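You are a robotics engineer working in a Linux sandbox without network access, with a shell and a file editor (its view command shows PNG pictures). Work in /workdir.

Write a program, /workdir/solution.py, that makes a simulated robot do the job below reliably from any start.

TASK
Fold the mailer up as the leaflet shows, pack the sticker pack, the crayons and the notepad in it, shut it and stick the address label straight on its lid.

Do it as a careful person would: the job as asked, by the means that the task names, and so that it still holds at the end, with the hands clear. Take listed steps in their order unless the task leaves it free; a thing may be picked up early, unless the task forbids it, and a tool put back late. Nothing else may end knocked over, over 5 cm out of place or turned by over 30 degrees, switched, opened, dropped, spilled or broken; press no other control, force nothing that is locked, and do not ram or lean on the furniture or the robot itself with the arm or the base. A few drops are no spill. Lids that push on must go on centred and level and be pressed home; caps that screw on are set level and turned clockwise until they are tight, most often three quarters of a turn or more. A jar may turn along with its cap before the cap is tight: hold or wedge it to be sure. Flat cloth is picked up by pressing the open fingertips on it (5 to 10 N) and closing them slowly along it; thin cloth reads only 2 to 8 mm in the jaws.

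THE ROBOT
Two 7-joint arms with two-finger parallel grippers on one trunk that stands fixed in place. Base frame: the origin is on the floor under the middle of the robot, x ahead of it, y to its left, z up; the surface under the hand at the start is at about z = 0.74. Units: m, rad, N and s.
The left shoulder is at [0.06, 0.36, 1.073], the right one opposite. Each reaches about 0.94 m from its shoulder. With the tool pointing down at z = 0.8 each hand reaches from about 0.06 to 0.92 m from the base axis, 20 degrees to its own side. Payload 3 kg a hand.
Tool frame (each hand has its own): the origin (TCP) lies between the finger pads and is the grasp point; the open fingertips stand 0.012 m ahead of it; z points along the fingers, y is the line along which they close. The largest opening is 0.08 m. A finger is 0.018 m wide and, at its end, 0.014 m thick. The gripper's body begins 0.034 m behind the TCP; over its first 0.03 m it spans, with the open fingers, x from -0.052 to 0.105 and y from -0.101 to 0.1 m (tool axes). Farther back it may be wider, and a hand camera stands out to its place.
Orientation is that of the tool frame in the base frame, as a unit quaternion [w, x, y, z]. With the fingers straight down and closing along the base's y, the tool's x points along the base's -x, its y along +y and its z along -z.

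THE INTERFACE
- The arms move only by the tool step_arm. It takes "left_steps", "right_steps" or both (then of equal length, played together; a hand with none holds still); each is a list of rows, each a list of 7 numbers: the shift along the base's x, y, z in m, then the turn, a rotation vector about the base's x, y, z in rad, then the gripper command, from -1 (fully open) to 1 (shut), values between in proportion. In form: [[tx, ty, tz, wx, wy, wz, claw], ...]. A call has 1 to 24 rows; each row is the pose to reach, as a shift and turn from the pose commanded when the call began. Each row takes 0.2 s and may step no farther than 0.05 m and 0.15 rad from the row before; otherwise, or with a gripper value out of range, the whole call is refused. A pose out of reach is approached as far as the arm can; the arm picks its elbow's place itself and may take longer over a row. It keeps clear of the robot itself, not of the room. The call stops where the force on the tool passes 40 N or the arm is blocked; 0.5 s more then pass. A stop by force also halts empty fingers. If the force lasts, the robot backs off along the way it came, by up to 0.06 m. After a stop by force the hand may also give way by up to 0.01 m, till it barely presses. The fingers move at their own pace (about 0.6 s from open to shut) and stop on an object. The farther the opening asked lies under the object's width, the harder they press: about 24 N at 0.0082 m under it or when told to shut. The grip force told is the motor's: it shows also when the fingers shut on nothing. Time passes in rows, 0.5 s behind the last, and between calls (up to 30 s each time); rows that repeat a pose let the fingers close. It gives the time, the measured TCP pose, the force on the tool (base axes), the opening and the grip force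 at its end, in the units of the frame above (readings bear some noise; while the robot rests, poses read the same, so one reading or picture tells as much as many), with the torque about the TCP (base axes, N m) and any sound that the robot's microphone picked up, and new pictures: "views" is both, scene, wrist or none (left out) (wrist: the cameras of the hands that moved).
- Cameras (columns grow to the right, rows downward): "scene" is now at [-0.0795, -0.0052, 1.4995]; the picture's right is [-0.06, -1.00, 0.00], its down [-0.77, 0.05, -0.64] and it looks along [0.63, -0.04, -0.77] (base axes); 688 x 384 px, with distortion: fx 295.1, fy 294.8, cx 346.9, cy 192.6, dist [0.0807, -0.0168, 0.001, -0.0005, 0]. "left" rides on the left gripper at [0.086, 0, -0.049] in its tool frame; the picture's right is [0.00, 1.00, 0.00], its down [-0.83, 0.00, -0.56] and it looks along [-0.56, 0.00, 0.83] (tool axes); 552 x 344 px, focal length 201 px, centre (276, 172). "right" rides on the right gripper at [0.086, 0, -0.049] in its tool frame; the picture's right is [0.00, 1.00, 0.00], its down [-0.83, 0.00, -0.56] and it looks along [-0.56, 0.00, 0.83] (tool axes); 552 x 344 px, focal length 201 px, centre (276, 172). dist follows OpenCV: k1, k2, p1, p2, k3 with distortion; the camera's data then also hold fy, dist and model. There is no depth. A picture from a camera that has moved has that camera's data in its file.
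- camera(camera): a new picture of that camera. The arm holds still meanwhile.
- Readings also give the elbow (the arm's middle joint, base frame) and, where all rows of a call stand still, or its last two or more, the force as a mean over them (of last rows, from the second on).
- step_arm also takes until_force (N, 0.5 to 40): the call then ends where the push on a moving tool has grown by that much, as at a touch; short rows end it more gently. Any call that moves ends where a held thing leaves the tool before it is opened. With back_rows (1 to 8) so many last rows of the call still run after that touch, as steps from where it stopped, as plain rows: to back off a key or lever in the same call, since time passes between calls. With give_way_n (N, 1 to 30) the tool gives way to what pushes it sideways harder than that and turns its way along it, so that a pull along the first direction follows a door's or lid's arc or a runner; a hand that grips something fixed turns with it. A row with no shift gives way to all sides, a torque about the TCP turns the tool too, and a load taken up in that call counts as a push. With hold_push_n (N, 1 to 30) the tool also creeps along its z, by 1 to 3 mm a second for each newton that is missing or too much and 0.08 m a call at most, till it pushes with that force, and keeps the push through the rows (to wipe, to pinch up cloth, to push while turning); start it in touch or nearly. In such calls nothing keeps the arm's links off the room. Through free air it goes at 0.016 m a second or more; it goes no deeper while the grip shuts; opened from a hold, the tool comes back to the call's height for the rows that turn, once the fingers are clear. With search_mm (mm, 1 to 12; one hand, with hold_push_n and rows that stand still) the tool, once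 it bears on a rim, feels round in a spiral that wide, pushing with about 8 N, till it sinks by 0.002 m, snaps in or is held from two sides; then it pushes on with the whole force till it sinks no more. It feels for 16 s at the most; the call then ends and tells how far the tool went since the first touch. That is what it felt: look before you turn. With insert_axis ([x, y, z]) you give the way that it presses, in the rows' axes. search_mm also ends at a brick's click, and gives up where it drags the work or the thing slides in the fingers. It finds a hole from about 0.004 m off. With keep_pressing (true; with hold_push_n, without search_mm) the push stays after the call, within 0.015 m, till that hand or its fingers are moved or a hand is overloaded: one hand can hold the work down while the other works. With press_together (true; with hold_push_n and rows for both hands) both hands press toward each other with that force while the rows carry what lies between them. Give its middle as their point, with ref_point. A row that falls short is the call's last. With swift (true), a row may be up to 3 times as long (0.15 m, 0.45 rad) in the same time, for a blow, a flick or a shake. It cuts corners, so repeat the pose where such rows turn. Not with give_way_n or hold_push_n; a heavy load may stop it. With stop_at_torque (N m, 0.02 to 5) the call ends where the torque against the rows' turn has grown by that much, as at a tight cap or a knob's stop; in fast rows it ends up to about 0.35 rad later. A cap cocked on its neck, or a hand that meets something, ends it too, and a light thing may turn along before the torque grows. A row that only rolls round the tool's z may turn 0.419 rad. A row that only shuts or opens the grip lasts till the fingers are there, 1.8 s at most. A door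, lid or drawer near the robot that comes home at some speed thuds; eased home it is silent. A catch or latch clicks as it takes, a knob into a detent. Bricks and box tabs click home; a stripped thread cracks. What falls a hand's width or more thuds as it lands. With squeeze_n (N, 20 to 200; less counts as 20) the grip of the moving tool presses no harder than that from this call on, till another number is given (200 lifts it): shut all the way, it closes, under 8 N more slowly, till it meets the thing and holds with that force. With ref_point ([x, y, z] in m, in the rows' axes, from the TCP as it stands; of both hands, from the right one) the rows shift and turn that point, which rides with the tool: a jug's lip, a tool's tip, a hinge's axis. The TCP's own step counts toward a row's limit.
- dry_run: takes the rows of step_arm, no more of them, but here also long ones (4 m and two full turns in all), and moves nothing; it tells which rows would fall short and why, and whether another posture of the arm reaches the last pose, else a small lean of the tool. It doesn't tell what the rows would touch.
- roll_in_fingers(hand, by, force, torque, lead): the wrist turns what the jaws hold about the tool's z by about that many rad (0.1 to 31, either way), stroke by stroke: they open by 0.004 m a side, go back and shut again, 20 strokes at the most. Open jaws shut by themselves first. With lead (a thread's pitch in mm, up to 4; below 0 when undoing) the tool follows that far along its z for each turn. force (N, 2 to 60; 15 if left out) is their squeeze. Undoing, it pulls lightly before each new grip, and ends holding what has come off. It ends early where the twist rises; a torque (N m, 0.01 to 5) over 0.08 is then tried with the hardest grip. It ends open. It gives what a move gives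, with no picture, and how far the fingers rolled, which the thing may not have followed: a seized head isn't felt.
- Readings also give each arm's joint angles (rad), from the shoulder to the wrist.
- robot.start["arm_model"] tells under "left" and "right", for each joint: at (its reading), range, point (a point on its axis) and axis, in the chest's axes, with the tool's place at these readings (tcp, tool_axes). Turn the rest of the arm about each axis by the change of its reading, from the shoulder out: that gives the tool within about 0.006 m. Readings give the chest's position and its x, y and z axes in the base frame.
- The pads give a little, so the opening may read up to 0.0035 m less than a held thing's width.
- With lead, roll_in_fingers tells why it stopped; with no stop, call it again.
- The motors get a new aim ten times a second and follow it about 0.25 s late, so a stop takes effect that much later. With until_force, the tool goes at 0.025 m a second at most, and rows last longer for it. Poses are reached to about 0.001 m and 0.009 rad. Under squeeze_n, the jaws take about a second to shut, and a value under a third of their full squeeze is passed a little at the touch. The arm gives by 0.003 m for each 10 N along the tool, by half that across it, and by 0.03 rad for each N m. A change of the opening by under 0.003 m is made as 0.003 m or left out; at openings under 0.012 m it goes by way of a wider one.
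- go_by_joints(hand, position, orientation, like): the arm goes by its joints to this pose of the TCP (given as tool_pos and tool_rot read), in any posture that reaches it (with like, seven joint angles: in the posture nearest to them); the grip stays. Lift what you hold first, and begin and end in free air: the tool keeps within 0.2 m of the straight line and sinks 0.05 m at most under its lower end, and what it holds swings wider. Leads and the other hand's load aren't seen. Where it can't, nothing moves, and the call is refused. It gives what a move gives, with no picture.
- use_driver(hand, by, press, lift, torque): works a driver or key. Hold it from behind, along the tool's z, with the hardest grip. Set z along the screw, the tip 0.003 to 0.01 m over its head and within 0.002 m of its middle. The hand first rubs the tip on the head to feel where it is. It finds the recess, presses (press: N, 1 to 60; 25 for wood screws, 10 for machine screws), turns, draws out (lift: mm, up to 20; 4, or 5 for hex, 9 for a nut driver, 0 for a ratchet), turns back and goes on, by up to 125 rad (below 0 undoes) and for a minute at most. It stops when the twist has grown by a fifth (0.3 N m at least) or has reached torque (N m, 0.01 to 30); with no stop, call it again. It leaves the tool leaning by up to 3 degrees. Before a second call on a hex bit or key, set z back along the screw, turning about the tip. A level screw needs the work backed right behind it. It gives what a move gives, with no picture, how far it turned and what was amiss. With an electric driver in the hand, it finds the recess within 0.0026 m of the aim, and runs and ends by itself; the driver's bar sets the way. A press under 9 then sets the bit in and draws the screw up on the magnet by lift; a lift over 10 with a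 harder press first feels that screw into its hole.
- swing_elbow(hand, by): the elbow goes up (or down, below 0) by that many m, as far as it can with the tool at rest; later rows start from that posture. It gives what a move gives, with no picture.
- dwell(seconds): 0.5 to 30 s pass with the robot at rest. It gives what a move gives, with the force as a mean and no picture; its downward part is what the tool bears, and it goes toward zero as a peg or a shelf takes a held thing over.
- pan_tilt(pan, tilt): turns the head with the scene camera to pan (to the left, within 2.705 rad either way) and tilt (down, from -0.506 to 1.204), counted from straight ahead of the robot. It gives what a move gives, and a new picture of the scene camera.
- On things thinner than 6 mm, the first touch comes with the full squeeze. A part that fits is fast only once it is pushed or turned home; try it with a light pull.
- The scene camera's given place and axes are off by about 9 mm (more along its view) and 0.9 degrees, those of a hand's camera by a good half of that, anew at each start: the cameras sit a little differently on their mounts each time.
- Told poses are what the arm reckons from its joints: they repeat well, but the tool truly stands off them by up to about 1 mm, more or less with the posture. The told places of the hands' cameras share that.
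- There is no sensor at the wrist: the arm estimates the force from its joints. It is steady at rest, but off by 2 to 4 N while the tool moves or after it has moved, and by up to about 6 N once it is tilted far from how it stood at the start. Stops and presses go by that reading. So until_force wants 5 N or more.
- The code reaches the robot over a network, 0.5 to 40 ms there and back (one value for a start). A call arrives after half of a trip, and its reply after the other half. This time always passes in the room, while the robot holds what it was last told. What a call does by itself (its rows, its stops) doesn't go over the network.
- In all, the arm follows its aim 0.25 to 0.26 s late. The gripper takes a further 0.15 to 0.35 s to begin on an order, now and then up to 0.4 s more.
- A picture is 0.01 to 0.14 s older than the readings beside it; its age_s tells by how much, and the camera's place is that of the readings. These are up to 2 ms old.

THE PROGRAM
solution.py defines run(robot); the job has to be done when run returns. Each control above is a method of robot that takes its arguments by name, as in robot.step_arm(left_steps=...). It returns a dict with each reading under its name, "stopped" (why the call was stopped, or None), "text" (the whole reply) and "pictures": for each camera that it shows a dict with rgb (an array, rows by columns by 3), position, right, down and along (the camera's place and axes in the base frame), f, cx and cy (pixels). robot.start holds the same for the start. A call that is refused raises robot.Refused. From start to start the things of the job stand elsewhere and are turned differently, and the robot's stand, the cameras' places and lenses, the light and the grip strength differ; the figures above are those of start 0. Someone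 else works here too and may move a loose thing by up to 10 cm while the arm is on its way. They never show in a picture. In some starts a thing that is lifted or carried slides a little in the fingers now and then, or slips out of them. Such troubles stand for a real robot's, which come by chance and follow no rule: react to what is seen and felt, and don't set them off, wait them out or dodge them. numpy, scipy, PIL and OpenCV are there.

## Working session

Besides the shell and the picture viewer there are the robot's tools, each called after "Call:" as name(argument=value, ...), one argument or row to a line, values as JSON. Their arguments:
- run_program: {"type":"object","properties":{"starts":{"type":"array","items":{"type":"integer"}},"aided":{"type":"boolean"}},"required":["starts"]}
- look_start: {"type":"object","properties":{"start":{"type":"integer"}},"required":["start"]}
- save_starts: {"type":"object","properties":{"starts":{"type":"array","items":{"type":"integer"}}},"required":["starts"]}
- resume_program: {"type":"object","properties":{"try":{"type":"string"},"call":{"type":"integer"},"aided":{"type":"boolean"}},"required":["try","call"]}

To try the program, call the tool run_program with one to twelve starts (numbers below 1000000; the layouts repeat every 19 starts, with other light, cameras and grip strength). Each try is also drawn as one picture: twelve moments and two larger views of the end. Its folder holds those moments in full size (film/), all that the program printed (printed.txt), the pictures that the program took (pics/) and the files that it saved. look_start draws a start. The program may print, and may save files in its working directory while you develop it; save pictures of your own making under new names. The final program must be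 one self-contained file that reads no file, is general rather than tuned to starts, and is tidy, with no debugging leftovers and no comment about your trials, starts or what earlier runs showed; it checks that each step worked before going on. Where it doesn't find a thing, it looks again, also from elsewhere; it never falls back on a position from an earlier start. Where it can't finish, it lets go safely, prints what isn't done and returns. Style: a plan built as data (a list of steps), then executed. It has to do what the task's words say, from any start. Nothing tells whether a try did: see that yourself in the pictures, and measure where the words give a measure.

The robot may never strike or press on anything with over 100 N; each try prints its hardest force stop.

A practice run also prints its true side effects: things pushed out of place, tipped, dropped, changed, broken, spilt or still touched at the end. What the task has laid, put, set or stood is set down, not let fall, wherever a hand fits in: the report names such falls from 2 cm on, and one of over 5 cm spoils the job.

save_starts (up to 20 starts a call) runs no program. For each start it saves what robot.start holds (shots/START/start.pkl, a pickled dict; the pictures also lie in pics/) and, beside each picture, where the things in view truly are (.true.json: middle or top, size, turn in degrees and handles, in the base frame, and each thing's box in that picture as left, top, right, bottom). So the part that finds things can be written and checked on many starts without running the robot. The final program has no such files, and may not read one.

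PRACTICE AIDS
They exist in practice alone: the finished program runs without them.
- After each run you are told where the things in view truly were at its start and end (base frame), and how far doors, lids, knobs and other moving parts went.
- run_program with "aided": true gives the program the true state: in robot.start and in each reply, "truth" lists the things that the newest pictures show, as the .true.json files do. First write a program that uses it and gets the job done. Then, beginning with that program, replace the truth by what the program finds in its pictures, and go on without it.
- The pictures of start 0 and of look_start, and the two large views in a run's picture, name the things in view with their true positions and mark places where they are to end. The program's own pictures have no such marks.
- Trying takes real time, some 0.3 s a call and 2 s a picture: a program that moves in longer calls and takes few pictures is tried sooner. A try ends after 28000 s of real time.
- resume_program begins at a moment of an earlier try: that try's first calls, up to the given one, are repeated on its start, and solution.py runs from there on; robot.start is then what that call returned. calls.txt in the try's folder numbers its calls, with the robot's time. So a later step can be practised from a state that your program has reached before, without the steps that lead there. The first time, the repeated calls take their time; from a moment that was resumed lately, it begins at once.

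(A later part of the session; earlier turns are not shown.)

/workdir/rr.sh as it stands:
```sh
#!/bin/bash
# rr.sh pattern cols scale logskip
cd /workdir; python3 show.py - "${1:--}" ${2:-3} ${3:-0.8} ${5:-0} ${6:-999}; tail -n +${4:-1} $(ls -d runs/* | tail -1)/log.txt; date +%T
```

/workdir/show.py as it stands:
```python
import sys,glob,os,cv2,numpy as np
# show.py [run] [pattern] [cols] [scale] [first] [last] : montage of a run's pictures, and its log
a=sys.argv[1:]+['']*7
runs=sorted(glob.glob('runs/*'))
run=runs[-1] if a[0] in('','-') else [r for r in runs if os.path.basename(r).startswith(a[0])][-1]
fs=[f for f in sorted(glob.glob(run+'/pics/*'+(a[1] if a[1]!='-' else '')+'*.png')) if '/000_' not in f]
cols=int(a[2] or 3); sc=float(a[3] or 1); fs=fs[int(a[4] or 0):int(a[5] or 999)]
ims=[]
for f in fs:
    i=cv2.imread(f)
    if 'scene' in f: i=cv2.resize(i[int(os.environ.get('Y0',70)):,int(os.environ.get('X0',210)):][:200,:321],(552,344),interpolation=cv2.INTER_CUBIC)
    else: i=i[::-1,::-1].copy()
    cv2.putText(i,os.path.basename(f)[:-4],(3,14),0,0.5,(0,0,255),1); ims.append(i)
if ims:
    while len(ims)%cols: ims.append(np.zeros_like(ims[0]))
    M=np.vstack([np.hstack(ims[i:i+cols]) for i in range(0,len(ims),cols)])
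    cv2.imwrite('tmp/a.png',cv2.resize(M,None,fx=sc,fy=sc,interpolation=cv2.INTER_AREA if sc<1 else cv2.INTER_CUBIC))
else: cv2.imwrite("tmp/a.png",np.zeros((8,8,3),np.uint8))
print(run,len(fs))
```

```bash
cd /workdir && ./rr.sh left 6 0.46
```

```text
runs/039_start0 20
  #103 locate: bw~79 bw~80 | l -330,430,190 F -2,1,2 o0 e36 | r 330,430,190 F 1,0,-1 o0 e36 emax 0.36
  #118 deep: [mailer [-1 -5  2] yaw 2 tilt 0] L=25 FW=81 RBE=-5 BW=140 | l 0,-44,56 F -0,4,4 o0 e19 | r 187,0,4 F -0,-1,14 o70 e30 emax 0.36
  #122 held: [mailer [-1 -5  2] yaw 2 tilt 0] L=22 FW=81 RBE=-12 BW=142 | l 0,-45,55 F 0,3,2 o0 e19 | r 187,0,4 F 0,-1,14 o70 e30 emax 0.19
  #135 BACK: bw~84 bw~85 [mailer [-1 -5  1] yaw 1 tilt 0] L=10 | l -411,22,190 F 2,0,-2 o0 e36 | r 247,68,190 F 1,1,0 o0 e37 emax 0.36
      136 step_arm 249.0 [ 0.3 -0.4 -0.2  2.9 -0.   0.6 -0.3] 3 y-0.38
      137 step_arm 250.1 [ 0.4 -0.4 -0.2  3.   0.   0.5 -0.6] 6 y-0.40
      138 step_arm 251.6 [ 1.  -0.8 -1.2  3.  -0.9  0.7 -0.3] 41 y-0.57
      139 swing_elbow 252.4 [ 1.  -0.8 -1.2  3.  -0.9  0.7 -0.3] 40 y-0.57
      140 step_arm 253.6 [ 1.  -0.8 -1.2  3.  -0.9  0.7 -0.3] 40 y-0.57
140 t=254 l -410,35,190 F -1,-0,-1 o0 e36 | r 202,-27,140 F 2,1,0 o42 e57  right hand out of reach, approached as far as the arm can: row 1 (row 1: the arm would meet the robot's body; short by 0.013 m and 0.122 rad)
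      141 swing_elbow 254.4 [ 1.  -0.8 -1.2  3.  -0.9  0.7 -0.3] 40 y-0.57
      142 step_arm 255.7 [ 1.  -0.8 -1.2  3.  -0.9  0.7 -0.3] 40 y-0.57
142 t=256 l -410,35,190 F -1,0,-1 o0 e36 | r 202,-27,139 F 2,1,-0 o50 e57  right hand out of reach, approached as far as the arm can: row 1 (row 1: the arm would meet the robot's body; short by 0.034 m and 0.0 rad)
      143 swing_elbow 256.4 [ 1.  -0.8 -1.2  3.  -0.9  0.7 -0.3] 40 y-0.57
      144 step_arm 258.2 [ 1.  -0.8 -1.2  3.  -0.9  0.7 -0.3] 40 y-0.57
      145 swing_elbow 259.0 [ 1.  -0.8 -1.2  3.  -0.9  0.7 -0.3] 40 y-0.57
  #150 carried: [mailer [ -2 -46   1] yaw -3 tilt 0] L=10 BW=84 FW=81 | l -410,10,190 F 0,-2,-2 o0 e36 | r 203,-34,137 F -1,0,0 o0 e40 emax 0.36
  #163 ear: [mailer [ 75 -63   1] yaw -7 tilt 0] L=9 BW=76 | l -51,9,29 F -0,1,-1 o30 e16 | r 203,-34,136 F -1,-1,0 o0 e40 emax 0.36
  #170 ear: bw~74 bw~76 bw~76 [mailer [ 75 -63   1] yaw -7 tilt 0] L=9 | l -77,-16,36 F -0,-0,-2 o0 e17 | r 203,-34,136 F -0,-1,-1 o0 e40 emax 0.22
  #174 ears: bw~74 bw~76 bw~76 [mailer [ 75 -63   1] yaw -7 tilt 0] L=9 | l -149,-35,84 F 1,-0,-1 o0 e25 | r 203,-34,136 F -0,-1,-0 o0 e40 emax 0.25
  #184 up: bw~74 bw~76 bw~76 [mailer [ 75 -63   1] yaw -7 tilt 0] L=9 | l -55,-5,90 F -1,-0,-1 o54 e21 | r 203,-34,136 F -0,1,1 o0 e40 emax 0.31
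  #188 rest: bw~74 bw~76 bw~76 [mailer [ 75 -63   1] yaw -7 tilt 0] L=9 | l -125,-26,83 F -1,-1,-1 o76 e25 | r 203,-34,136 F -0,1,0 o0 e40 emax 0.25
  #197 roll: bw~74 bw~76 bw~76 [mailer [ 75 -63   1] yaw -7 tilt 0] L=9 | l -116,-12,62 F -1,-2,-0 o65 e21 | r 203,-34,136 F 0,-2,0 o0 e40 emax 0.28
  #201 roll: bw~74 bw~76 bw~76 [mailer [ 75 -63   1] yaw -7 tilt 0] L=9 | l -104,-13,52 F -0,-2,-1 o65 e20 | r 203,-34,136 F 0,-1,0 o0 e40 emax 0.20
  #205 roll: bw~74 bw~76 bw~76 [mailer [ 75 -63   1] yaw -7 tilt 0] L=9 | l -94,-12,41 F -3,-0,-1 o65 e18 | r 203,-34,136 F -0,-1,0 o0 e40 emax 0.18
  #209 roll: bw~74 bw~76 bw~76 [mailer [ 75 -63   1] yaw -7 tilt 0] L=9 | l -92,-13,22 F 0,1,2 o65 e17 | r 203,-34,136 F 0,-1,0 o0 e40 emax 0.17
  #213 clamp: bw~74 bw~76 bw~76 [mailer [ 75 -63   1] yaw -7 tilt 0] L=9 | l -83,-12,18 F -1,0,0 o42 e17 | r 203,-34,136 F 0,-1,0 o0 e40 emax 0.17
  #217 clamp: bw~74 bw~76 bw~76 [mailer [ 75 -63   1] yaw -7 tilt 0] L=9 | l -88,-12,20 F 0,-0,-1 o28 e17 | r 203,-34,136 F -0,-1,0 o0 e40 emax 0.17
  #221 clamp: bw~74 bw~76 bw~76 [mailer [ 75 -63   1] yaw -7 tilt 0] L=9 | l -92,-12,21 F -1,0,0 o17 e17 | r 203,-34,136 F 0,-1,0 o0 e40 emax 0.17
  #225 clamp: bw~74 bw~76 bw~76 [mailer [ 75 -63   1] yaw -7 tilt 0] L=9 | l -95,-12,22 F -2,1,-0 o0 e17 | r 203,-34,136 F 0,-1,0 o0 e40 emax 0.17
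  #230 open: bw~74 bw~76 bw~76 [mailer [ 75 -63   1] yaw -7 tilt 0] L=9 | l -95,-12,107 F -1,0,-3 o30 e23 | r 203,-34,136 F 0,-1,0 o0 e40 emax 0.23
  #242 END: bw~76 bw~76 [mailer [ 75 -63   1] yaw -7 tilt 0] L=9 | l -410,10,190 F -1,-1,1 o0 e43 | r 377,34,294 F 1,1,-1 o0 e38 emax 0.45
13:00:21
```

View /workdir/tmp/a.png

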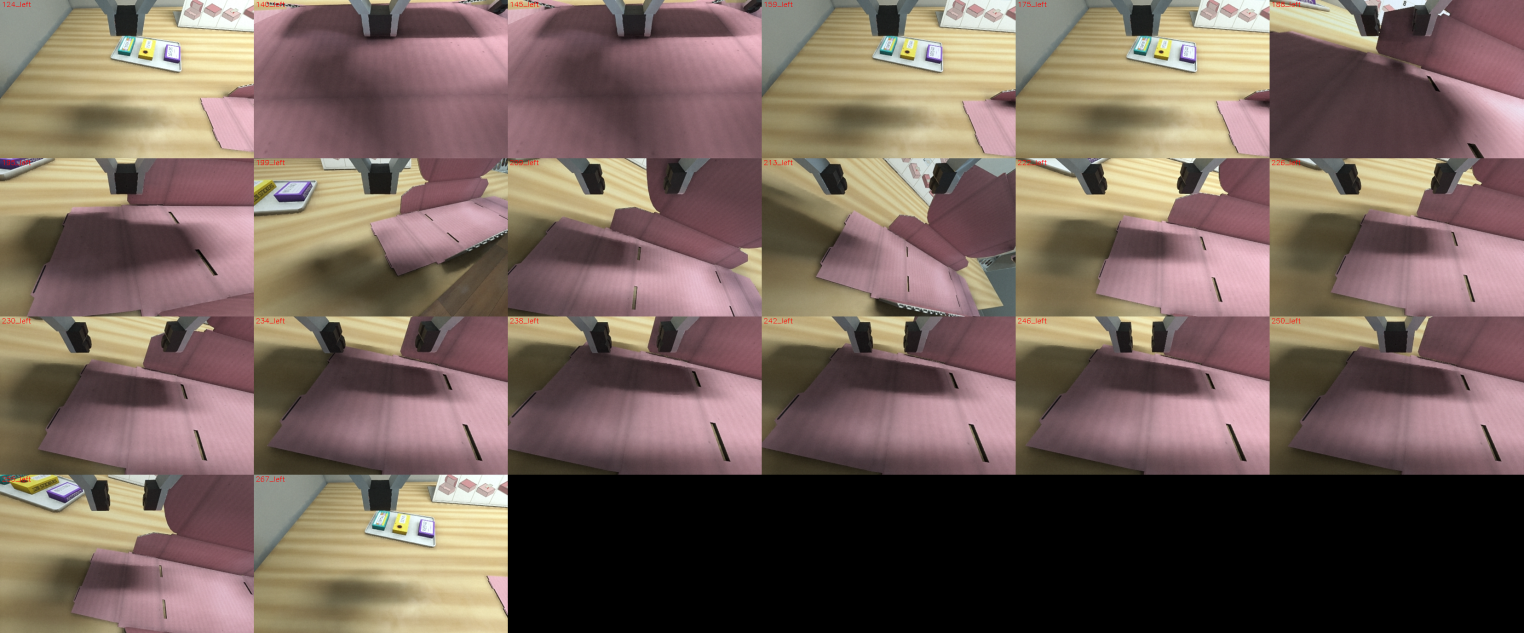

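```bash
cd /workdir; ls; ls src tmp runs | head -120; cat src/a_core.py
```

```text
__pycache__
build.sh
dev.py
edge_probe.py
harness.py
model.py
offline.py
pics
rr.sh
runs
shots
show.py
solution.py
src
start0
tmp
tools_montage.py
viz.py
runs:
002_start0
003_start0
004_start0
005_start0
006_start0
007_start0
008_start0
009_start0
010_start0
011_start0
012_start0
013_start0
014_start0
015_start0
016_start0
017_start0
018_start0
019_start0
020_start0
021_start0
022_start0
023_start0
024_start0
025_start0
026_start0
027_start0
028_start0
029_start0
030_start0
031_start0
032_start0
033_start0
034_start0
035_start0
036_start0
037_start0
038_start0
039_start0

src:
a_core.py
b_model.py
d_ops.py

tmp:
a.png
b.png
m1.png
m2.png
o1.py
o2.py
outline.py
p.py
t.py
t2.py
t3.py
t4.py
t5.py
wall.py
"""Fold a mailer from its flat blank, pack it, shut it and label it."""
from collections import namedtuple

import cv2
import numpy as np
from scipy.spatial.transform import Rotation

HANDS = ("left", "right")
OTHER = {"left": "right", "right": "left"}
SIDE = {"left": -1, "right": 1}
UP = np.array([0.0, 0.0, 1.0])
FINGERTIP = 12.0            # mm ahead of the TCP
WIDEST = 80.0               # mm between the open pads
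GIVE = 0.3                  # mm that an arm yields for each newton
TWIST_FROM = {"left": -250.0, "right": -110.0}   # where each wrist's full turn begins, degrees
ELBOW_ROOM = {"left": 0.44, "right": 0.5}        # m that an elbow may stand out to its side

Pose = namedtuple("Pose", "place axes gap")


class Trouble(Exception):
    """A step did not come out as it should."""


# ---------------------------------------------------------------- geometry

def turn(axis, degrees):
    axis = np.asarray(axis, float)
    return Rotation.from_rotvec(axis / np.linalg.norm(axis) * np.radians(degrees)).as_matrix()


def heading(degrees):
    return np.array([np.cos(np.radians(degrees)), np.sin(np.radians(degrees)), 0.0])


def wrap(degrees, period=360.0):
    return (degrees + period / 2) % period - period / 2


def angle_between(axes_a, axes_b):
    return np.linalg.norm(Rotation.from_matrix(axes_b @ axes_a.T).as_rotvec())


def attitude(camera, lean=0.0, toward=0.0):
    """Tool axes: fingers down, camera to the given side, then the hand leant over by `lean`."""
    return turn(heading(toward + 90), lean) @ turn(UP, camera) @ np.diag([1.0, -1.0, -1.0])


def tilt_and_twist(hand, axes):
    """Splits tool axes into a lean and a twist that lies in this wrist's range."""
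    normal = np.cross(-UP, axes[:, 2])
    size = np.linalg.norm(normal)
    tilt = normal / size * np.arctan2(size, -axes[2, 2]) if size > 1e-9 else np.zeros(3)
    camera = Rotation.from_rotvec(-tilt).apply(axes[:, 0])
    twist = np.degrees(np.arctan2(camera[1], camera[0])) - 180
    return tilt, (twist - TWIST_FROM[hand]) % 360 + TWIST_FROM[hand]


def between(hand, start, end, share):
    """The pose that share of the way from start to end, never through the wrist's dead angle."""
    (tilt_a, twist_a), (tilt_b, twist_b) = (tilt_and_twist(hand, p.axes) for p in (start, end))
    tilt = Rotation.from_rotvec(tilt_a + (tilt_b - tilt_a) * share).as_matrix()
    return Pose(start.place + (end.place - start.place) * share,
                tilt @ attitude(180 + twist_a + (twist_b - twist_a) * share),
                start.gap + (end.gap - start.gap) * share)


class Frame:
    """Millimetre coordinates on the table. With side -1, X is mirrored: one recipe serves both hands."""

    def __init__(self, origin, yaw, side=1):
        self.origin, self.yaw, self.side = np.array(origin, float), float(yaw), side
        self.axes = turn(UP, yaw) @ np.diag([side, 1.0, 1.0])

    def of(self, hand):
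        """The same frame with X running out to that hand's side."""
        return Frame(self.origin, self.yaw, SIDE[hand])

    def world(self, point):
        return self.origin + np.asarray(point, float) @ self.axes.T / 1000

    def local(self, point):
        return (np.asarray(point, float) - self.origin) @ self.axes * 1000

    def pose(self, at, axes, gap=0.0, point=(0.0, 0.0, FINGERTIP)):
        """The pose that brings `point` of the tool (mm, tool axes) to `at`."""
        place = self.world(np.asarray(at, float) - axes @ np.asarray(point, float))
        return Pose(place, self.axes @ axes @ np.diag([1.0, self.side, 1.0]), float(gap))


def raised(pose, millimetres):
    return pose._replace(place=pose.place + UP * millimetres / 1000)


def opened(pose, gap):
    return pose._replace(gap=float(gap))


def leading_corner(axes, direction, gap=0.0):
    """The point of the fingertips (tool axes) that lies farthest in a direction."""
    along = np.asarray(direction, float) @ axes
    soft = np.clip(along[:2] / 0.25, -1, 1)
    return np.array([9.0 * soft[0], (14.0 + gap / 2) * soft[1], FINGERTIP])


# ---------------------------------------------------------------- arms

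class Chain:
    """An arm's joints, for choosing where its elbow stands."""

    def __init__(self, hand, model):
        self.side = SIDE[hand]
        self.at, self.range, self.points, self.axes = (np.array(model[k]) for k in ("at", "range", "point", "axis"))

    def links(self, joints):
        """A point on each joint's axis, and the axes."""
        points, axes = self.points.copy(), self.axes.copy()
        for k, change in enumerate(joints - self.at):
            rotation = turn(axes[k], np.degrees(change)).T
            points[k:], axes[k:] = (points[k:] - points[k]) @ rotation + points[k], axes[k:] @ rotation
        return points, axes

    def swing(self, joints):
        """How many degrees the elbow stands outward of its highest place."""
        shoulder, elbow, wrist = self.links(joints)[0][[1, 3, 5]]
        outward = np.cross(wrist - shoulder, UP)
        upward = np.cross(outward, wrist - shoulder) / np.linalg.norm(wrist - shoulder)
        return np.degrees(np.arctan2(self.side * (elbow - shoulder) @ outward, (elbow - shoulder) @ upward))

    def swung(self, joints, swing, steps=40):
        """Joint angles that leave the hand in place and bring the elbow toward that swing."""
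        for _ in range(steps):
            points, axes = self.links(joints)
            idle = 0.025 * np.linalg.svd(np.vstack([axes.T, np.cross(points, axes).T]))[2][-1]
            best = min((joints, joints + idle, joints - idle), key=lambda q: abs(self.swing(q) - swing))
            if best is joints or np.any((best < self.range[:, 0] + 0.03) | (best > self.range[:, 1] - 0.03)):
                break
            joints = best
        return joints


class Arms:
    """Moves the hands through lists of poses and keeps the latest readings."""

    def __init__(self, robot):
        self.robot, self.reply = robot, robot.start
        self.aim = {hand: self.measured(hand) for hand in HANDS}
        self.chains = {hand: Chain(hand, robot.start["arm_model"][hand]) for hand in HANDS}

    def measured(self, hand):
        axes = Rotation.from_quat(np.roll(self.reply[hand + "_tool_rot"], -1)).as_matrix()
        return Pose(np.array(self.reply[hand + "_tool_pos"]), axes, min(self.opening(hand), WIDEST))

    def opening(self, hand):
        return max(0.0, 1000 * self.reply[hand + "_opening"])

    def force(self, hand):
        return np.array(self.reply[hand + "_wrist_force"])

    def tip(self, hand):
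        pose = self.measured(hand)
        return pose.place + pose.axes[:, 2] * FINGERTIP / 1000

    def take_measured(self, hand):
        self.aim[hand] = opened(self.measured(hand), self.aim[hand].gap)

    def _rows(self, routes, pace, swing):
        rows = {hand: [self.aim[hand]] for hand in routes}
        for leg in range(max(map(len, routes.values()))):
            ends = {hand: (rows[hand][-1], route[min(leg, len(route) - 1)]) for hand, route in routes.items()}
            count = 1
            for hand, (start, end) in ends.items():
                samples = [between(hand, start, end, share).axes for share in np.linspace(0, 1, 9)]
                angle = 8 * max(angle_between(a, b) for a, b in zip(samples, samples[1:]))
                length = 1000 * np.linalg.norm(end.place - start.place)
                count = max(count, int(np.ceil(max(length / pace, angle / swing) - 1e-6)))
            for hand, (start, end) in ends.items():
                rows[hand] += [between(hand, start, end, (k + 1) / count) for k in range(count)]
        return {hand: poses[1:] for hand, poses in rows.items()}

    def move(self, routes, pace=40.0, swing=0.13, rest=0, may_stop=False, **options):
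        """Plays each hand's list of poses, at most `pace` mm a row. Tells whether it ran to the end."""
        rows = self._rows(routes, pace, swing)
        rows = {hand: poses + poses[-1:] * rest for hand, poses in rows.items()}
        while any(rows.values()):
            count = min(self._rows_in_call(hand, poses) for hand, poses in rows.items())
            part = {hand: poses[:count] for hand, poses in rows.items()}
            rows = {hand: poses[count:] for hand, poses in rows.items()}
            steps = {hand + "_steps": [self._step(hand, pose) for pose in poses] for hand, poses in part.items()}
            self.reply = self.robot.step_arm(**steps, **options)
            self.aim.update({hand: poses[-1] for hand, poses in part.items()})
            if self.reply["stopped"]:
                for hand in HANDS:
                    self.take_measured(hand)
                if may_stop:
                    return False
                raise Trouble("a move was stopped: " + self.reply["stopped"])
            for hand in part:
                if abs(self.reply[hand + "_elbow"][1]) > ELBOW_ROOM[hand]:
                    self.reply = self.robot.swing_elbow(hand=hand, by=0.1)
        return True

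    def _rows_in_call(self, hand, poses):
        """An elbow wanders as the hand turns, so a call ends once the hand has turned some way."""
        turned = [angle_between(self.aim[hand].axes, pose.axes) for pose in poses[:24]]
        return next((k for k, angle in enumerate(turned) if angle > max(0.45, turned[0])), len(turned))

    def _step(self, hand, pose):
        aim = self.aim[hand]
        rotation = Rotation.from_matrix(pose.axes @ aim.axes.T).as_rotvec()
        return [float(v) for v in (*(pose.place - aim.place), *rotation, np.clip(1 - 2 * pose.gap / WIDEST, -1, 1))]

    def go(self, hand, *poses, **options):
        return self.move({hand: list(poses)}, **options)

    def grip(self, hand, gap, **options):
        """Opens or shuts the fingers where they stand and gives the opening that they reach."""
        self.go(hand, opened(self.aim[hand], gap), rest=2, **options)
        return self.opening(hand)

    def take_posture(self, hand, joints):
        """Brings the arm into the posture nearest to `joints`; the hand ends where it is."""
        aim = self.aim[hand]
        orientation = np.roll(Rotation.from_matrix(aim.axes).as_quat(), 1)
        self.reply = self.robot.go_by_joints(hand=hand, position=aim.place.tolist(),
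                                             orientation=orientation.tolist(), like=list(joints))

    def set_elbow(self, hand, swing):
        """Swings the elbow that many degrees outward of its highest place, with the hand at rest in free air."""
        chain = self.chains[hand]
        for _ in range(5):
            joints = np.array(self.reply[hand + "_joint angles"])
            wanted = chain.swung(joints, swing)
            if abs(chain.swing(joints) - swing) < 4 or np.abs(wanted - joints).max() < 0.03:
                return
            try:
                self.take_posture(hand, wanted)
            except self.robot.Refused:
                return

    def wait(self, seconds):
        while seconds > 0:
            self.reply = self.robot.dwell(seconds=float(np.clip(seconds, 0.5, 30)))
            seconds -= 30
```

```bash
cd /workdir; cat src/b_model.py; cat src/d_ops.py
```

```text
# ---------------------------------------------------------------- the blank

CARD = 3.0
Panel = namedtuple("Panel", "parent pivot outward outline")


def _flap(parent, pivot, outward, half_outline):
    """A flap that is symmetric about its middle; the outline is given as (along the crease, outward)."""
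    outline = half_outline + [(-a, b) for a, b in reversed(half_outline)]
    across = heading(outward - 90)[:2]
    return Panel(parent, np.array(pivot), outward,
                 np.array([pivot + a * across + b * heading(outward)[:2] for a, b in outline]))


def _blank():
    """The panels in the blank's frame: X to the right, Y toward the lid, origin in the middle of the base."""
    panels = {
        "base": Panel(None, np.zeros(2), 0, np.array([(98.3, -59), (98.3, 59), (-98.3, 59), (-98.3, -59)])),
        "front wall": _flap("base", (0, -59.0), -90, [(94.8, 0), (94.8, 58)]),
        "back wall": _flap("base", (0, 59.0), 90, [(94.8, 0), (94.8, 58.1)]),
        "lid": _flap("back wall", (0, 117.1), 90, [(87, 0), (87, 114.6)]),
        "tuck flap": _flap("lid", (0, 231.7), 90, [(82, 0), (82, 35), (70, 51)]),
    }
    ear = [(94.8, 62), (147, 62), (150, 65), (150, 99), (126, 112), (94.8, 115)]
    wing = [(87, 118), (100, 124), (115, 139), (128, 157), (136, 172), (136, 207), (87, 230)]
    for hand, s in SIDE.items():
        out = 90 - 90 * s
        panels.update({
            hand + " front ear": Panel("front wall", np.array([94.8 * s, -88]), out, np.array(ear) * (s, -1)),
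            hand + " back ear": Panel("back wall", np.array([94.8 * s, 88]), out, np.array(ear) * (s, 1)),
            hand + " lid wing": Panel("lid", np.array([87.0 * s, 170]), out, np.array(wing) * (s, 1)),
            hand + " outer wall": _flap("base", (98.3 * s, 0), out, [(56, 0), (56, 58.1)]),
            hand + " wall top": _flap(hand + " outer wall", (156.4 * s, 0), out, [(56, 0), (56, 6.7)]),
            hand + " inner wall": _flap(hand + " wall top", (163.1 * s, 0), out, [(54, 0), (54, 56)]),
        })
    return panels


PANELS = _blank()


def fold(angles):
    """For each panel the rotation and shift that take its flat coordinates to the folded ones."""
    placed = {}
    for name, panel in PANELS.items():
        if panel.parent is None:
            placed[name] = (np.eye(3), np.zeros(3))
            continue
        pivot = np.array([*panel.pivot, CARD / 2])
        own = turn(heading(panel.outward - 90), angles.get(name, 0.0))
        axes, shift = placed[panel.parent]
        placed[name] = (axes @ own, shift + axes @ (pivot - own @ pivot))
    return placed


# ---------------------------------------------------------------- folding

INWARD, AHEAD, OUTWARD, BEHIND = 180.0, 90.0, 0.0, 270.0     # bearings in a hand's own frame
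ELBOWS_UP = (0.08, -0.32, 0.0, 2.79, 0.0, 0.67, 0.08)
ELBOWS_OUT = (1.19, -0.73, -1.19, 2.72, -0.86, 0.95, 0.71)
GX, GL = 78, 12
SET_TIME = 25.0             # s that a crease is held over-bent, so that it stays folded


def span(start, end, step):
    return np.linspace(start, end, int(np.ceil(abs(end - start) / step)) + 1)


class Folder:
    """The hand movements of the job. `self.mailer` is the frame of the blank's base."""

    def __init__(self, robot):
        self.arms = Arms(robot)
        self.mailer = None
        self.bends = {}
        self.edge = None

    def parked(self, hand):
        return Frame((0.43, -0.33 * SIDE[hand], self.mailer.origin[2]), -90).pose((0, 0, 190), attitude(BEHIND))

    def park(self, *hands):
        self.arms.move({hand: [self.parked(hand)] for hand in hands or HANDS})

    def set_elbows(self, joints):
        for hand in HANDS:
            self.arms.take_posture(hand, joints)

    def press(self, hand, pose, newtons):
        """Sets the fingers down on the card at `pose` and leans on it."""
        self.arms.go(hand, raised(pose, 5))
        self.arms.go(hand, raised(pose, -GIVE * newtons), pace=4, rest=1)

    # -- sliding the flat blank

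    def slide_blank(self, goal, reach=120.0):
        """One stroke of both hands, pressed on the blank, toward the goal frame."""
        arms, start = self.arms, self.mailer
        angle = np.clip(wrap(goal.yaw - start.yaw), -60, 60)
        bearing = start.yaw
        def fingers(hand, share, height):
            frame = Frame(start.origin + (goal.origin - start.origin) * share, bearing + angle * share).of(hand)
            return frame.pose((reach, 0, height), attitude(OUTWARD, 12, OUTWARD))
        arms.move({hand: [fingers(hand, 0, 70), fingers(hand, 0, 9)] for hand in HANDS})
        arms.move({hand: [fingers(hand, 0, 1)] for hand in HANDS}, pace=3, rest=1)
        arms.move({hand: [fingers(hand, share, 1) for share in span(0, 1, 0.125)] for hand in HANDS}, pace=5)
        arms.move({hand: [fingers(hand, 1, 70)] for hand in HANDS})

    # -- the back wall

    def lid_shelf(self, hand, angle, aside=0.0):
        """The pose of an open hand whose lower finger carries the tuck flap, with the back wall bent by `angle`."""
        along = np.array([0, np.cos(np.radians(angle)), np.sin(np.radians(angle))])
        at = np.array([58 + aside, 59, -20]) + 205 * along
        return self.mailer.of(hand).pose(at, attitude(BEHIND, 48, OUTWARD), WIDEST, (0, -WIDEST / 2, FINGERTIP))

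    def lid_pusher(self, hand, angle, aside=0.0, gap=0.0):
        """The pose of a finger behind the lid, with the back wall bent by `angle`."""
        radius = np.interp(angle, [90, 135], [200, 120])
        axes = attitude(BEHIND, np.interp(angle, [90, 135], [42, 22]), np.interp(angle, [80, 125], [0, 90]))
        along, normal = (np.array([0, np.cos(a), np.sin(a)]) for a in np.radians([angle, angle + 90]))
        at = np.array([np.interp(angle, [80, 115], [58, 0]) + aside, 59, 1.5]) + radius * along - (1.5 + gap) * normal
        return self.mailer.of(hand).pose(at, axes, point=leading_corner(axes, normal))

    def hold_side_down(self, hand):
        holder = self.mailer.of(hand).pose((188, 0, CARD), attitude(OUTWARD), gap=70)
        self.arms.go(hand, raised(holder, 110))
        self.press(hand, holder, 16)

    def start_back_wall(self, hand):
        arms, helper = self.arms, OTHER[hand]
        frame = self.mailer.of(helper)
        tipper = frame.pose((20, -113, 0), attitude(BEHIND))
        beside = self.lid_shelf(hand, 17, 38)
        arms.move({helper: [raised(tipper, 70), raised(tipper, 9)], hand: [raised(beside, 70), beside]})
        arms.go(helper, raised(tipper, -4.0), pace=3, rest=2)
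        self.note("seesaw")
        arms.go(hand, self.lid_shelf(hand, 17), pace=12)
        arms.go(helper, raised(tipper, 20), pace=5)
        on_base = frame.pose((20, -25, CARD), attitude(BEHIND))
        arms.go(helper, raised(on_base, 40))
        self.note("hooked")
        self.press(helper, on_base, 15)
        arms.go(hand, *[self.lid_shelf(hand, a) for a in span(17, 60, 8)], pace=20, rest=2)
        self.note("stage 1")
        arms.go(hand, *[self.lid_shelf(hand, a) for a in span(60, 21, 8)], self.lid_shelf(hand, 21, 100), pace=20)
        arms.move({hand: [raised(self.lid_shelf(hand, 21, 100), 90), self.parked(hand)],
                   helper: [raised(on_base, 90), self.parked(helper)]})

    def raise_back_wall(self, hand):
        arms, rest = self.arms, self.bends["back wall"]
        beside = self.lid_pusher(hand, rest, 60, 24)
        arms.go(hand, raised(beside, 70), beside)
        arms.go(hand, self.lid_pusher(hand, rest, 0, 24), pace=12)
        arms.go(hand, *[self.lid_pusher(hand, a) for a in span(rest, 154, 6)], pace=20)
        self.note("deep")
        arms.wait(SET_TIME)
        self.note("held")
        arms.go(hand, *[self.lid_pusher(hand, a) for a in span(154, 82, 6)], pace=25)
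        arms.go(hand, self.lid_pusher(hand, 82, 120), self.parked(hand))

    # -- the front wall

    def wall_pusher(self, hand, angle, gap=0.0):
        """The pose of a finger under the front wall, bent by `angle`."""
        along, normal = (np.array([0, -np.cos(a), np.sin(a)]) for a in np.radians([angle, angle + 90]))
        axes = attitude(AHEAD, np.interp(angle, [0, 20], [30, 43]), BEHIND)
        at = np.array([35, -58, 1.5]) - (1.5 + gap) * normal
        at += 58 * along + 10 * axes[:, 2] if angle < 45 else 46 * along
        return self.mailer.of(hand).pose(at, axes, point=leading_corner(axes, normal))

    def raise_front_wall(self, hand):
        arms, helper = self.arms, OTHER[hand]
        holder = self.mailer.of(helper).pose((25, 15, CARD), attitude(BEHIND, 42, AHEAD), point=(-9, 0, FINGERTIP))
        under = self.wall_pusher(hand, -1, 2)
        before = under._replace(place=under.place - self.mailer.axes[:, 1] * 0.012)
        arms.move({hand: [raised(before, 70), before, under], helper: [raised(holder, 100), raised(holder, 30)]})
        self.press(helper, holder, 24)
        arms.go(hand, *[self.wall_pusher(hand, a) for a in span(0, 143, 10)], pace=12)
        self.note("deep")
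        arms.wait(SET_TIME)
        self.note("held")
        arms.go(hand, *[self.wall_pusher(hand, a, 2) for a in span(143, 70, 10)], pace=20)
        arms.move({hand: [raised(self.wall_pusher(hand, 70, 10), 70), self.parked(hand)],
                   helper: [raised(holder, 120), self.parked(helper)]})

    # -- the sides

    def wall_grip(self, hand, frame=None, lift=0.0, gap=0.0, aside=0.0):
        """The pose of a hand that holds the front wall, with the mailer standing at `frame`."""
        return (frame or self.mailer).of(hand).pose((GX + aside, -59, 46 + lift), attitude(OUTWARD, GL, OUTWARD), gap, (0, 0, 0))

    def take_front_wall(self, hand):
        arms = self.arms
        around = self.wall_grip(hand, gap=50)
        beside = self.wall_grip(hand, lift=90, gap=50, aside=110)
        arms.go(hand, beside, raised(around, 70))
        arms.set_elbow(hand, 25)
        arms.go(hand, around)
        arms.grip(hand, 0)

    def carry(self, hand, goal):
        self.arms.go(hand, self.wall_grip(hand, lift=2), self.wall_grip(hand, goal, 2), self.wall_grip(hand, goal, -3), pace=12, swing=0.05)
        self.mailer = goal

    def let_go(self, hand):
        self.arms.go(hand, self.wall_grip(hand))
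        self.arms.grip(hand, 40)
        self.arms.go(hand, self.wall_grip(hand, lift=80, gap=40))

    def front_ear_pusher(self, hand, angle, slack=0.0):
        """The pose of a finger behind the front ear, bent by `angle`."""
        axes, normal = attitude(np.interp(angle, [40, 100], [-55, -75]), 8, -30), heading(angle + 90)
        at = (94.8, -59, 36) + np.interp(angle, [0, 60], [50, 42]) * heading(angle) - (CARD / 2 + slack) * normal
        return self.mailer.of(hand).pose(at, axes, point=leading_corner(axes, normal))

    def back_ear_pusher(self, hand, angle, slack=0.0):
        """The pose of a hand astride the back ear, bent by `angle`; it keeps in front of the lid."""
        camera, toward, gap = (np.interp(angle, [10, 40, 55, 70, 125], values) for values in
                               ([12, -3, -35, -62, -85], [12, 0, -18, -38, -45], [70, 48, 34, 30, 30]))
        axes, normal = attitude(camera, 30, toward), heading(-angle - 90)
        at = (94.8, 60, 28) + np.interp(angle, [30, 85, 128], [46, 33, 50]) * heading(-angle) - (CARD / 2 + slack) * normal
        return self.mailer.of(hand).pose(at, axes, gap, (leading_corner(axes, normal)[0], -gap / 2, FINGERTIP))

    def fold_front_ear(self, hand):
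        arms, pusher = self.arms, self.front_ear_pusher
        arms.go(hand, raised(pusher(hand, 0, 14), 70), pusher(hand, 0, 14))
        arms.go(hand, *[pusher(hand, a) for a in span(0, 135, 15)], pace=12, rest=3)
        self.note("ear")
        arms.go(hand, *[pusher(hand, a, 3) for a in span(135, 60, 15)], pusher(hand, 55, 15), raised(pusher(hand, 55, 15), 50), pace=20)

    def fold_back_ear(self, hand):
        arms, pusher = self.arms, self.back_ear_pusher
        astride = pusher(hand, 0, 14)
        aside = astride._replace(place=astride.place + self.mailer.of(hand).axes[:, 0] * 0.045)
        arms.go(hand, raised(aside, 25), aside, astride)
        arms.go(hand, *[pusher(hand, a) for a in span(0, 128, 12)], pace=12, rest=3)
        self.note("ear")
        clear = pusher(hand, 62, 10)
        arms.go(hand, *[pusher(hand, a, 3) for a in span(128, 70, 15)], clear, clear._replace(place=clear.place - 0.05 * clear.axes[:, 2]), pace=20)

    def side_shelf(self, hand, tip, lean=42.0, gap=WIDEST, along=-42.0):
        """The pose of an open hand, leaning outward, with the outer finger's tip at `tip` (X, height)."""
        return self.mailer.of(hand).pose((tip[0], along, tip[1]), attitude(BEHIND, lean, OUTWARD), gap, (0, -gap / 2, FINGERTIP))

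    def side_pusher(self, hand, angle):
        """The pose of the outer finger just above the outer wall, bent by `angle`."""
        tip = (98.3, 0) + 58 * heading(angle)[:2] + 27 * heading(angle + 36)[:2]
        return self.side_shelf(hand, tip, *(np.interp(angle, [25, 85], v) for v in ([42, 22], [WIDEST, 55], [-30, -5])))

    def roller(self, hand, pad, height, gap):
        """The pose with the inner finger's pad at X = `pad` and its tip at that height."""
        axes = attitude(BEHIND, 10, OUTWARD)
        return self.mailer.of(hand).pose((pad, -12, height), axes, gap, (0, gap / 2, FINGERTIP))

    def raise_side(self, hand):
        arms, helper = self.arms, OTHER[hand]
        aside = self.side_shelf(hand, (240, 14))
        arms.go(hand, raised(aside, 60))
        arms.move({hand: [aside], helper: [self.wall_grip(helper, lift=40)]}, pace=12, rest=1)
        arms.go(hand, self.side_shelf(hand, (206, 14)), pace=8)
        arms.move({helper: [self.wall_grip(helper, lift=-3)], hand: [self.side_shelf(hand, (197, 27))]}, pace=8)
        arms.go(hand, *[self.side_pusher(hand, a) for a in span(12, 92, 8)], pace=10, rest=1)
        self.note("up")
        arms.go(hand, *[self.side_pusher(hand, a) for a in span(92, 35, 8)], pace=20)
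        self.note("rest")

    def roll_side(self, hand):
        arms = self.arms
        arms.go(hand, self.roller(hand, 130, 135, 60), self.roller(hand, 210, 135, 30), self.roller(hand, 210, 68, 30))
        for pad, height in ((165, 78), (125, 84), (102, 79), (84, 68), (72, 58), (62, 46), (60, 28)):
            arms.go(hand, self.roller(hand, pad, height, 30 if pad > 120 else 65), pace=6, rest=1)
            if pad < 100: self.note("roll")
        for pad, gap in ((62, 42), (74, 28), (84, 17), (95, 0)):
            arms.go(hand, self.roller(hand, pad, 22, gap), pace=2, rest=2)
            self.note("clamp")
        arms.go(hand, self.roller(hand, 80, 22, 30), rest=3)
        arms.go(hand, self.roller(hand, 80, 110, 30))
        self.note("open")
```

```bash
cd /workdir; cat harness.py; cat build.sh; cat rr.sh; cat tmp/p.py
```

```text
"""Practice only: logging, truth instead of vision, offline checks."""
import json,glob,sys
class Counting:
    def __init__(s,robot,log): s._r=robot; s.n=0; s._log=log; s.start=robot.start; s.Refused=robot.Refused
    def __getattr__(s,k):
        f=getattr(s._r,k)
        def g(**a):
            r=f(**a); s.n+=1; s._log(k,a,r); return r
        return g
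class Aided:
    quiet=False; joints=(); cams=('scene','left','right'); watch=()
    def begin(s,robot,first=0):
        s.logf=open('log.txt','w'); s.arms.robot=Counting(robot,s.logcall); s.arms.robot.n=first; s.T={}; s.absorb(robot.start)
    def log(s,*a): print(*a,file=s.logf,flush=True)
    def state(s,r=None):
        old=s.arms.reply; s.arms.reply=r or old
        f=lambda v:','.join(f'{x:.0f}' for x in v); m=s.mailer or Frame([0,0,.74],-90)
        o=' | '.join(f"{h[0]} {f(m.local(s.arms.tip(h)))} F {f(s.arms.force(h)@m.axes)} o{s.arms.opening(h):.0f} e{100*abs(s.arms.reply[h+'_elbow'][1]):.0f}" for h in HANDS)
        s.arms.reply=old; return o
    def logcall(s,k,a,r):
        t=r.get('text',''); extra=[l for l in t.split('\n') if l.strip() and not l.startswith(('time','left_','right_','chest','head pan','stopped','stops so far')) and 'joints allow' not in l and 'icture' not in l]
        if k in('camera','dry_run'): return
        s.emax=max(getattr(s,'emax',0),r['left_elbow'][1])
        if s.joints: s.log('     ',s.arms.robot.n,k,round(r['time'],1),*[f"{np.round(r[h+'_joint angles'],1)} {s.arms.chains[h].swing(np.array(r[h+'_joint angles'])):.0f} y{r[h+'_elbow'][1]:.2f}" for h in s.joints])
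        if k=='swing_elbow': return
        if extra or r.get('stopped') or not s.quiet: s.log(s.arms.robot.n,f"t={r['time']:.0f}",s.state(r),(r.get('stopped') or '')[:70],' '.join(extra)[:200])
    def absorb(s,r):
        T=r.get('truth') or []
        if isinstance(T,dict): T=T.get('things',T)
        s.seen={t['name']:t for t in T}; s.T.update(s.seen)
    def note(s,tag,cams=None):
        seen={}
        for c in cams or s.cams: s.absorb(s.arms.robot.camera(camera=c)); seen.update(s.seen)
        o=[]
        if 'mailer back wall' not in seen and 'mailer' in seen:
            m=seen['mailer']; F=Frame(m['centre'],m['yaw'])
            for n in ('mailer left back ear','mailer right back ear','mailer lid'):
                if n in seen and 'pivot' in seen[n]:
                    p=F.local(seen[n]['pivot']); o.append(f"bw~{np.degrees(np.arctan2(p[2],p[1]-59)):.0f}")
        for n,t in seen.items():
            if 'now' in t and abs(t['now'])>1.4: o.append(f"{''.join(w[0] for w in n.split()[1:]).upper()}={t['now']:.0f}")
            elif (n=='mailer' or n in s.watch) and s.mailer: o.append(f"[{n} {np.round(s.mailer.local(t['centre'])).astype(int)} yaw {wrap(t['yaw']-s.mailer.yaw):.0f} tilt {t['tilt']}]" if 'yaw' in t else f"[{n} {np.round(s.mailer.local(t['centre']))}]")
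        s.log(f'  #{s.arms.robot.n} {tag}:',' '.join(o),'|',s.state(),f"emax {getattr(s,'emax',0):.2f}"); s.emax=0
    def locate(s,tag='locate'):
        s.note(tag)
        m=s.T['mailer']; s.mailer=Frame([*m['centre'][:2],.74],m['yaw'])
        s.bends={n[7:]:t['now'] for n,t in s.T.items() if 'now' in t}
#!/bin/bash
# build.sh probe.py : sources + harness + a practice run()
cd /workdir; cat src/a_core.py src/b_model.py $(ls src/c_*.py 2>/dev/null) src/d_*.py harness.py $1 > solution.py; python3 -m py_compile solution.py
#!/bin/bash
# rr.sh pattern cols scale logskip
cd /workdir; python3 show.py - "${1:--}" ${2:-3} ${3:-0.8} ${5:-0} ${6:-999}; tail -n +${4:-1} $(ls -d runs/* | tail -1)/log.txt; date +%T
class J(Aided,Folder): pass
def run(robot):
    j=J(robot); j.begin(robot,98); a=j.arms; j.quiet=True
    j.set_elbows(ELBOWS_UP); j.locate(); j.bends['back wall']=77
    j.hold_side_down('right'); j.raise_back_wall('left'); a.go('right',raised(a.aim['right'],110)); j.park(); j.locate('BACK')
    j.joints=('right',)
    j.take_front_wall('right'); j.joints=()
    j.carry('right',Frame([.42,-.08,.74],-90)); j.note('carried')
    j.fold_back_ear('left'); j.fold_front_ear('left'); j.note('ears')
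    j.raise_side('left'); j.roll_side('left')
    j.let_go('right'); j.park(); j.locate('END')
```

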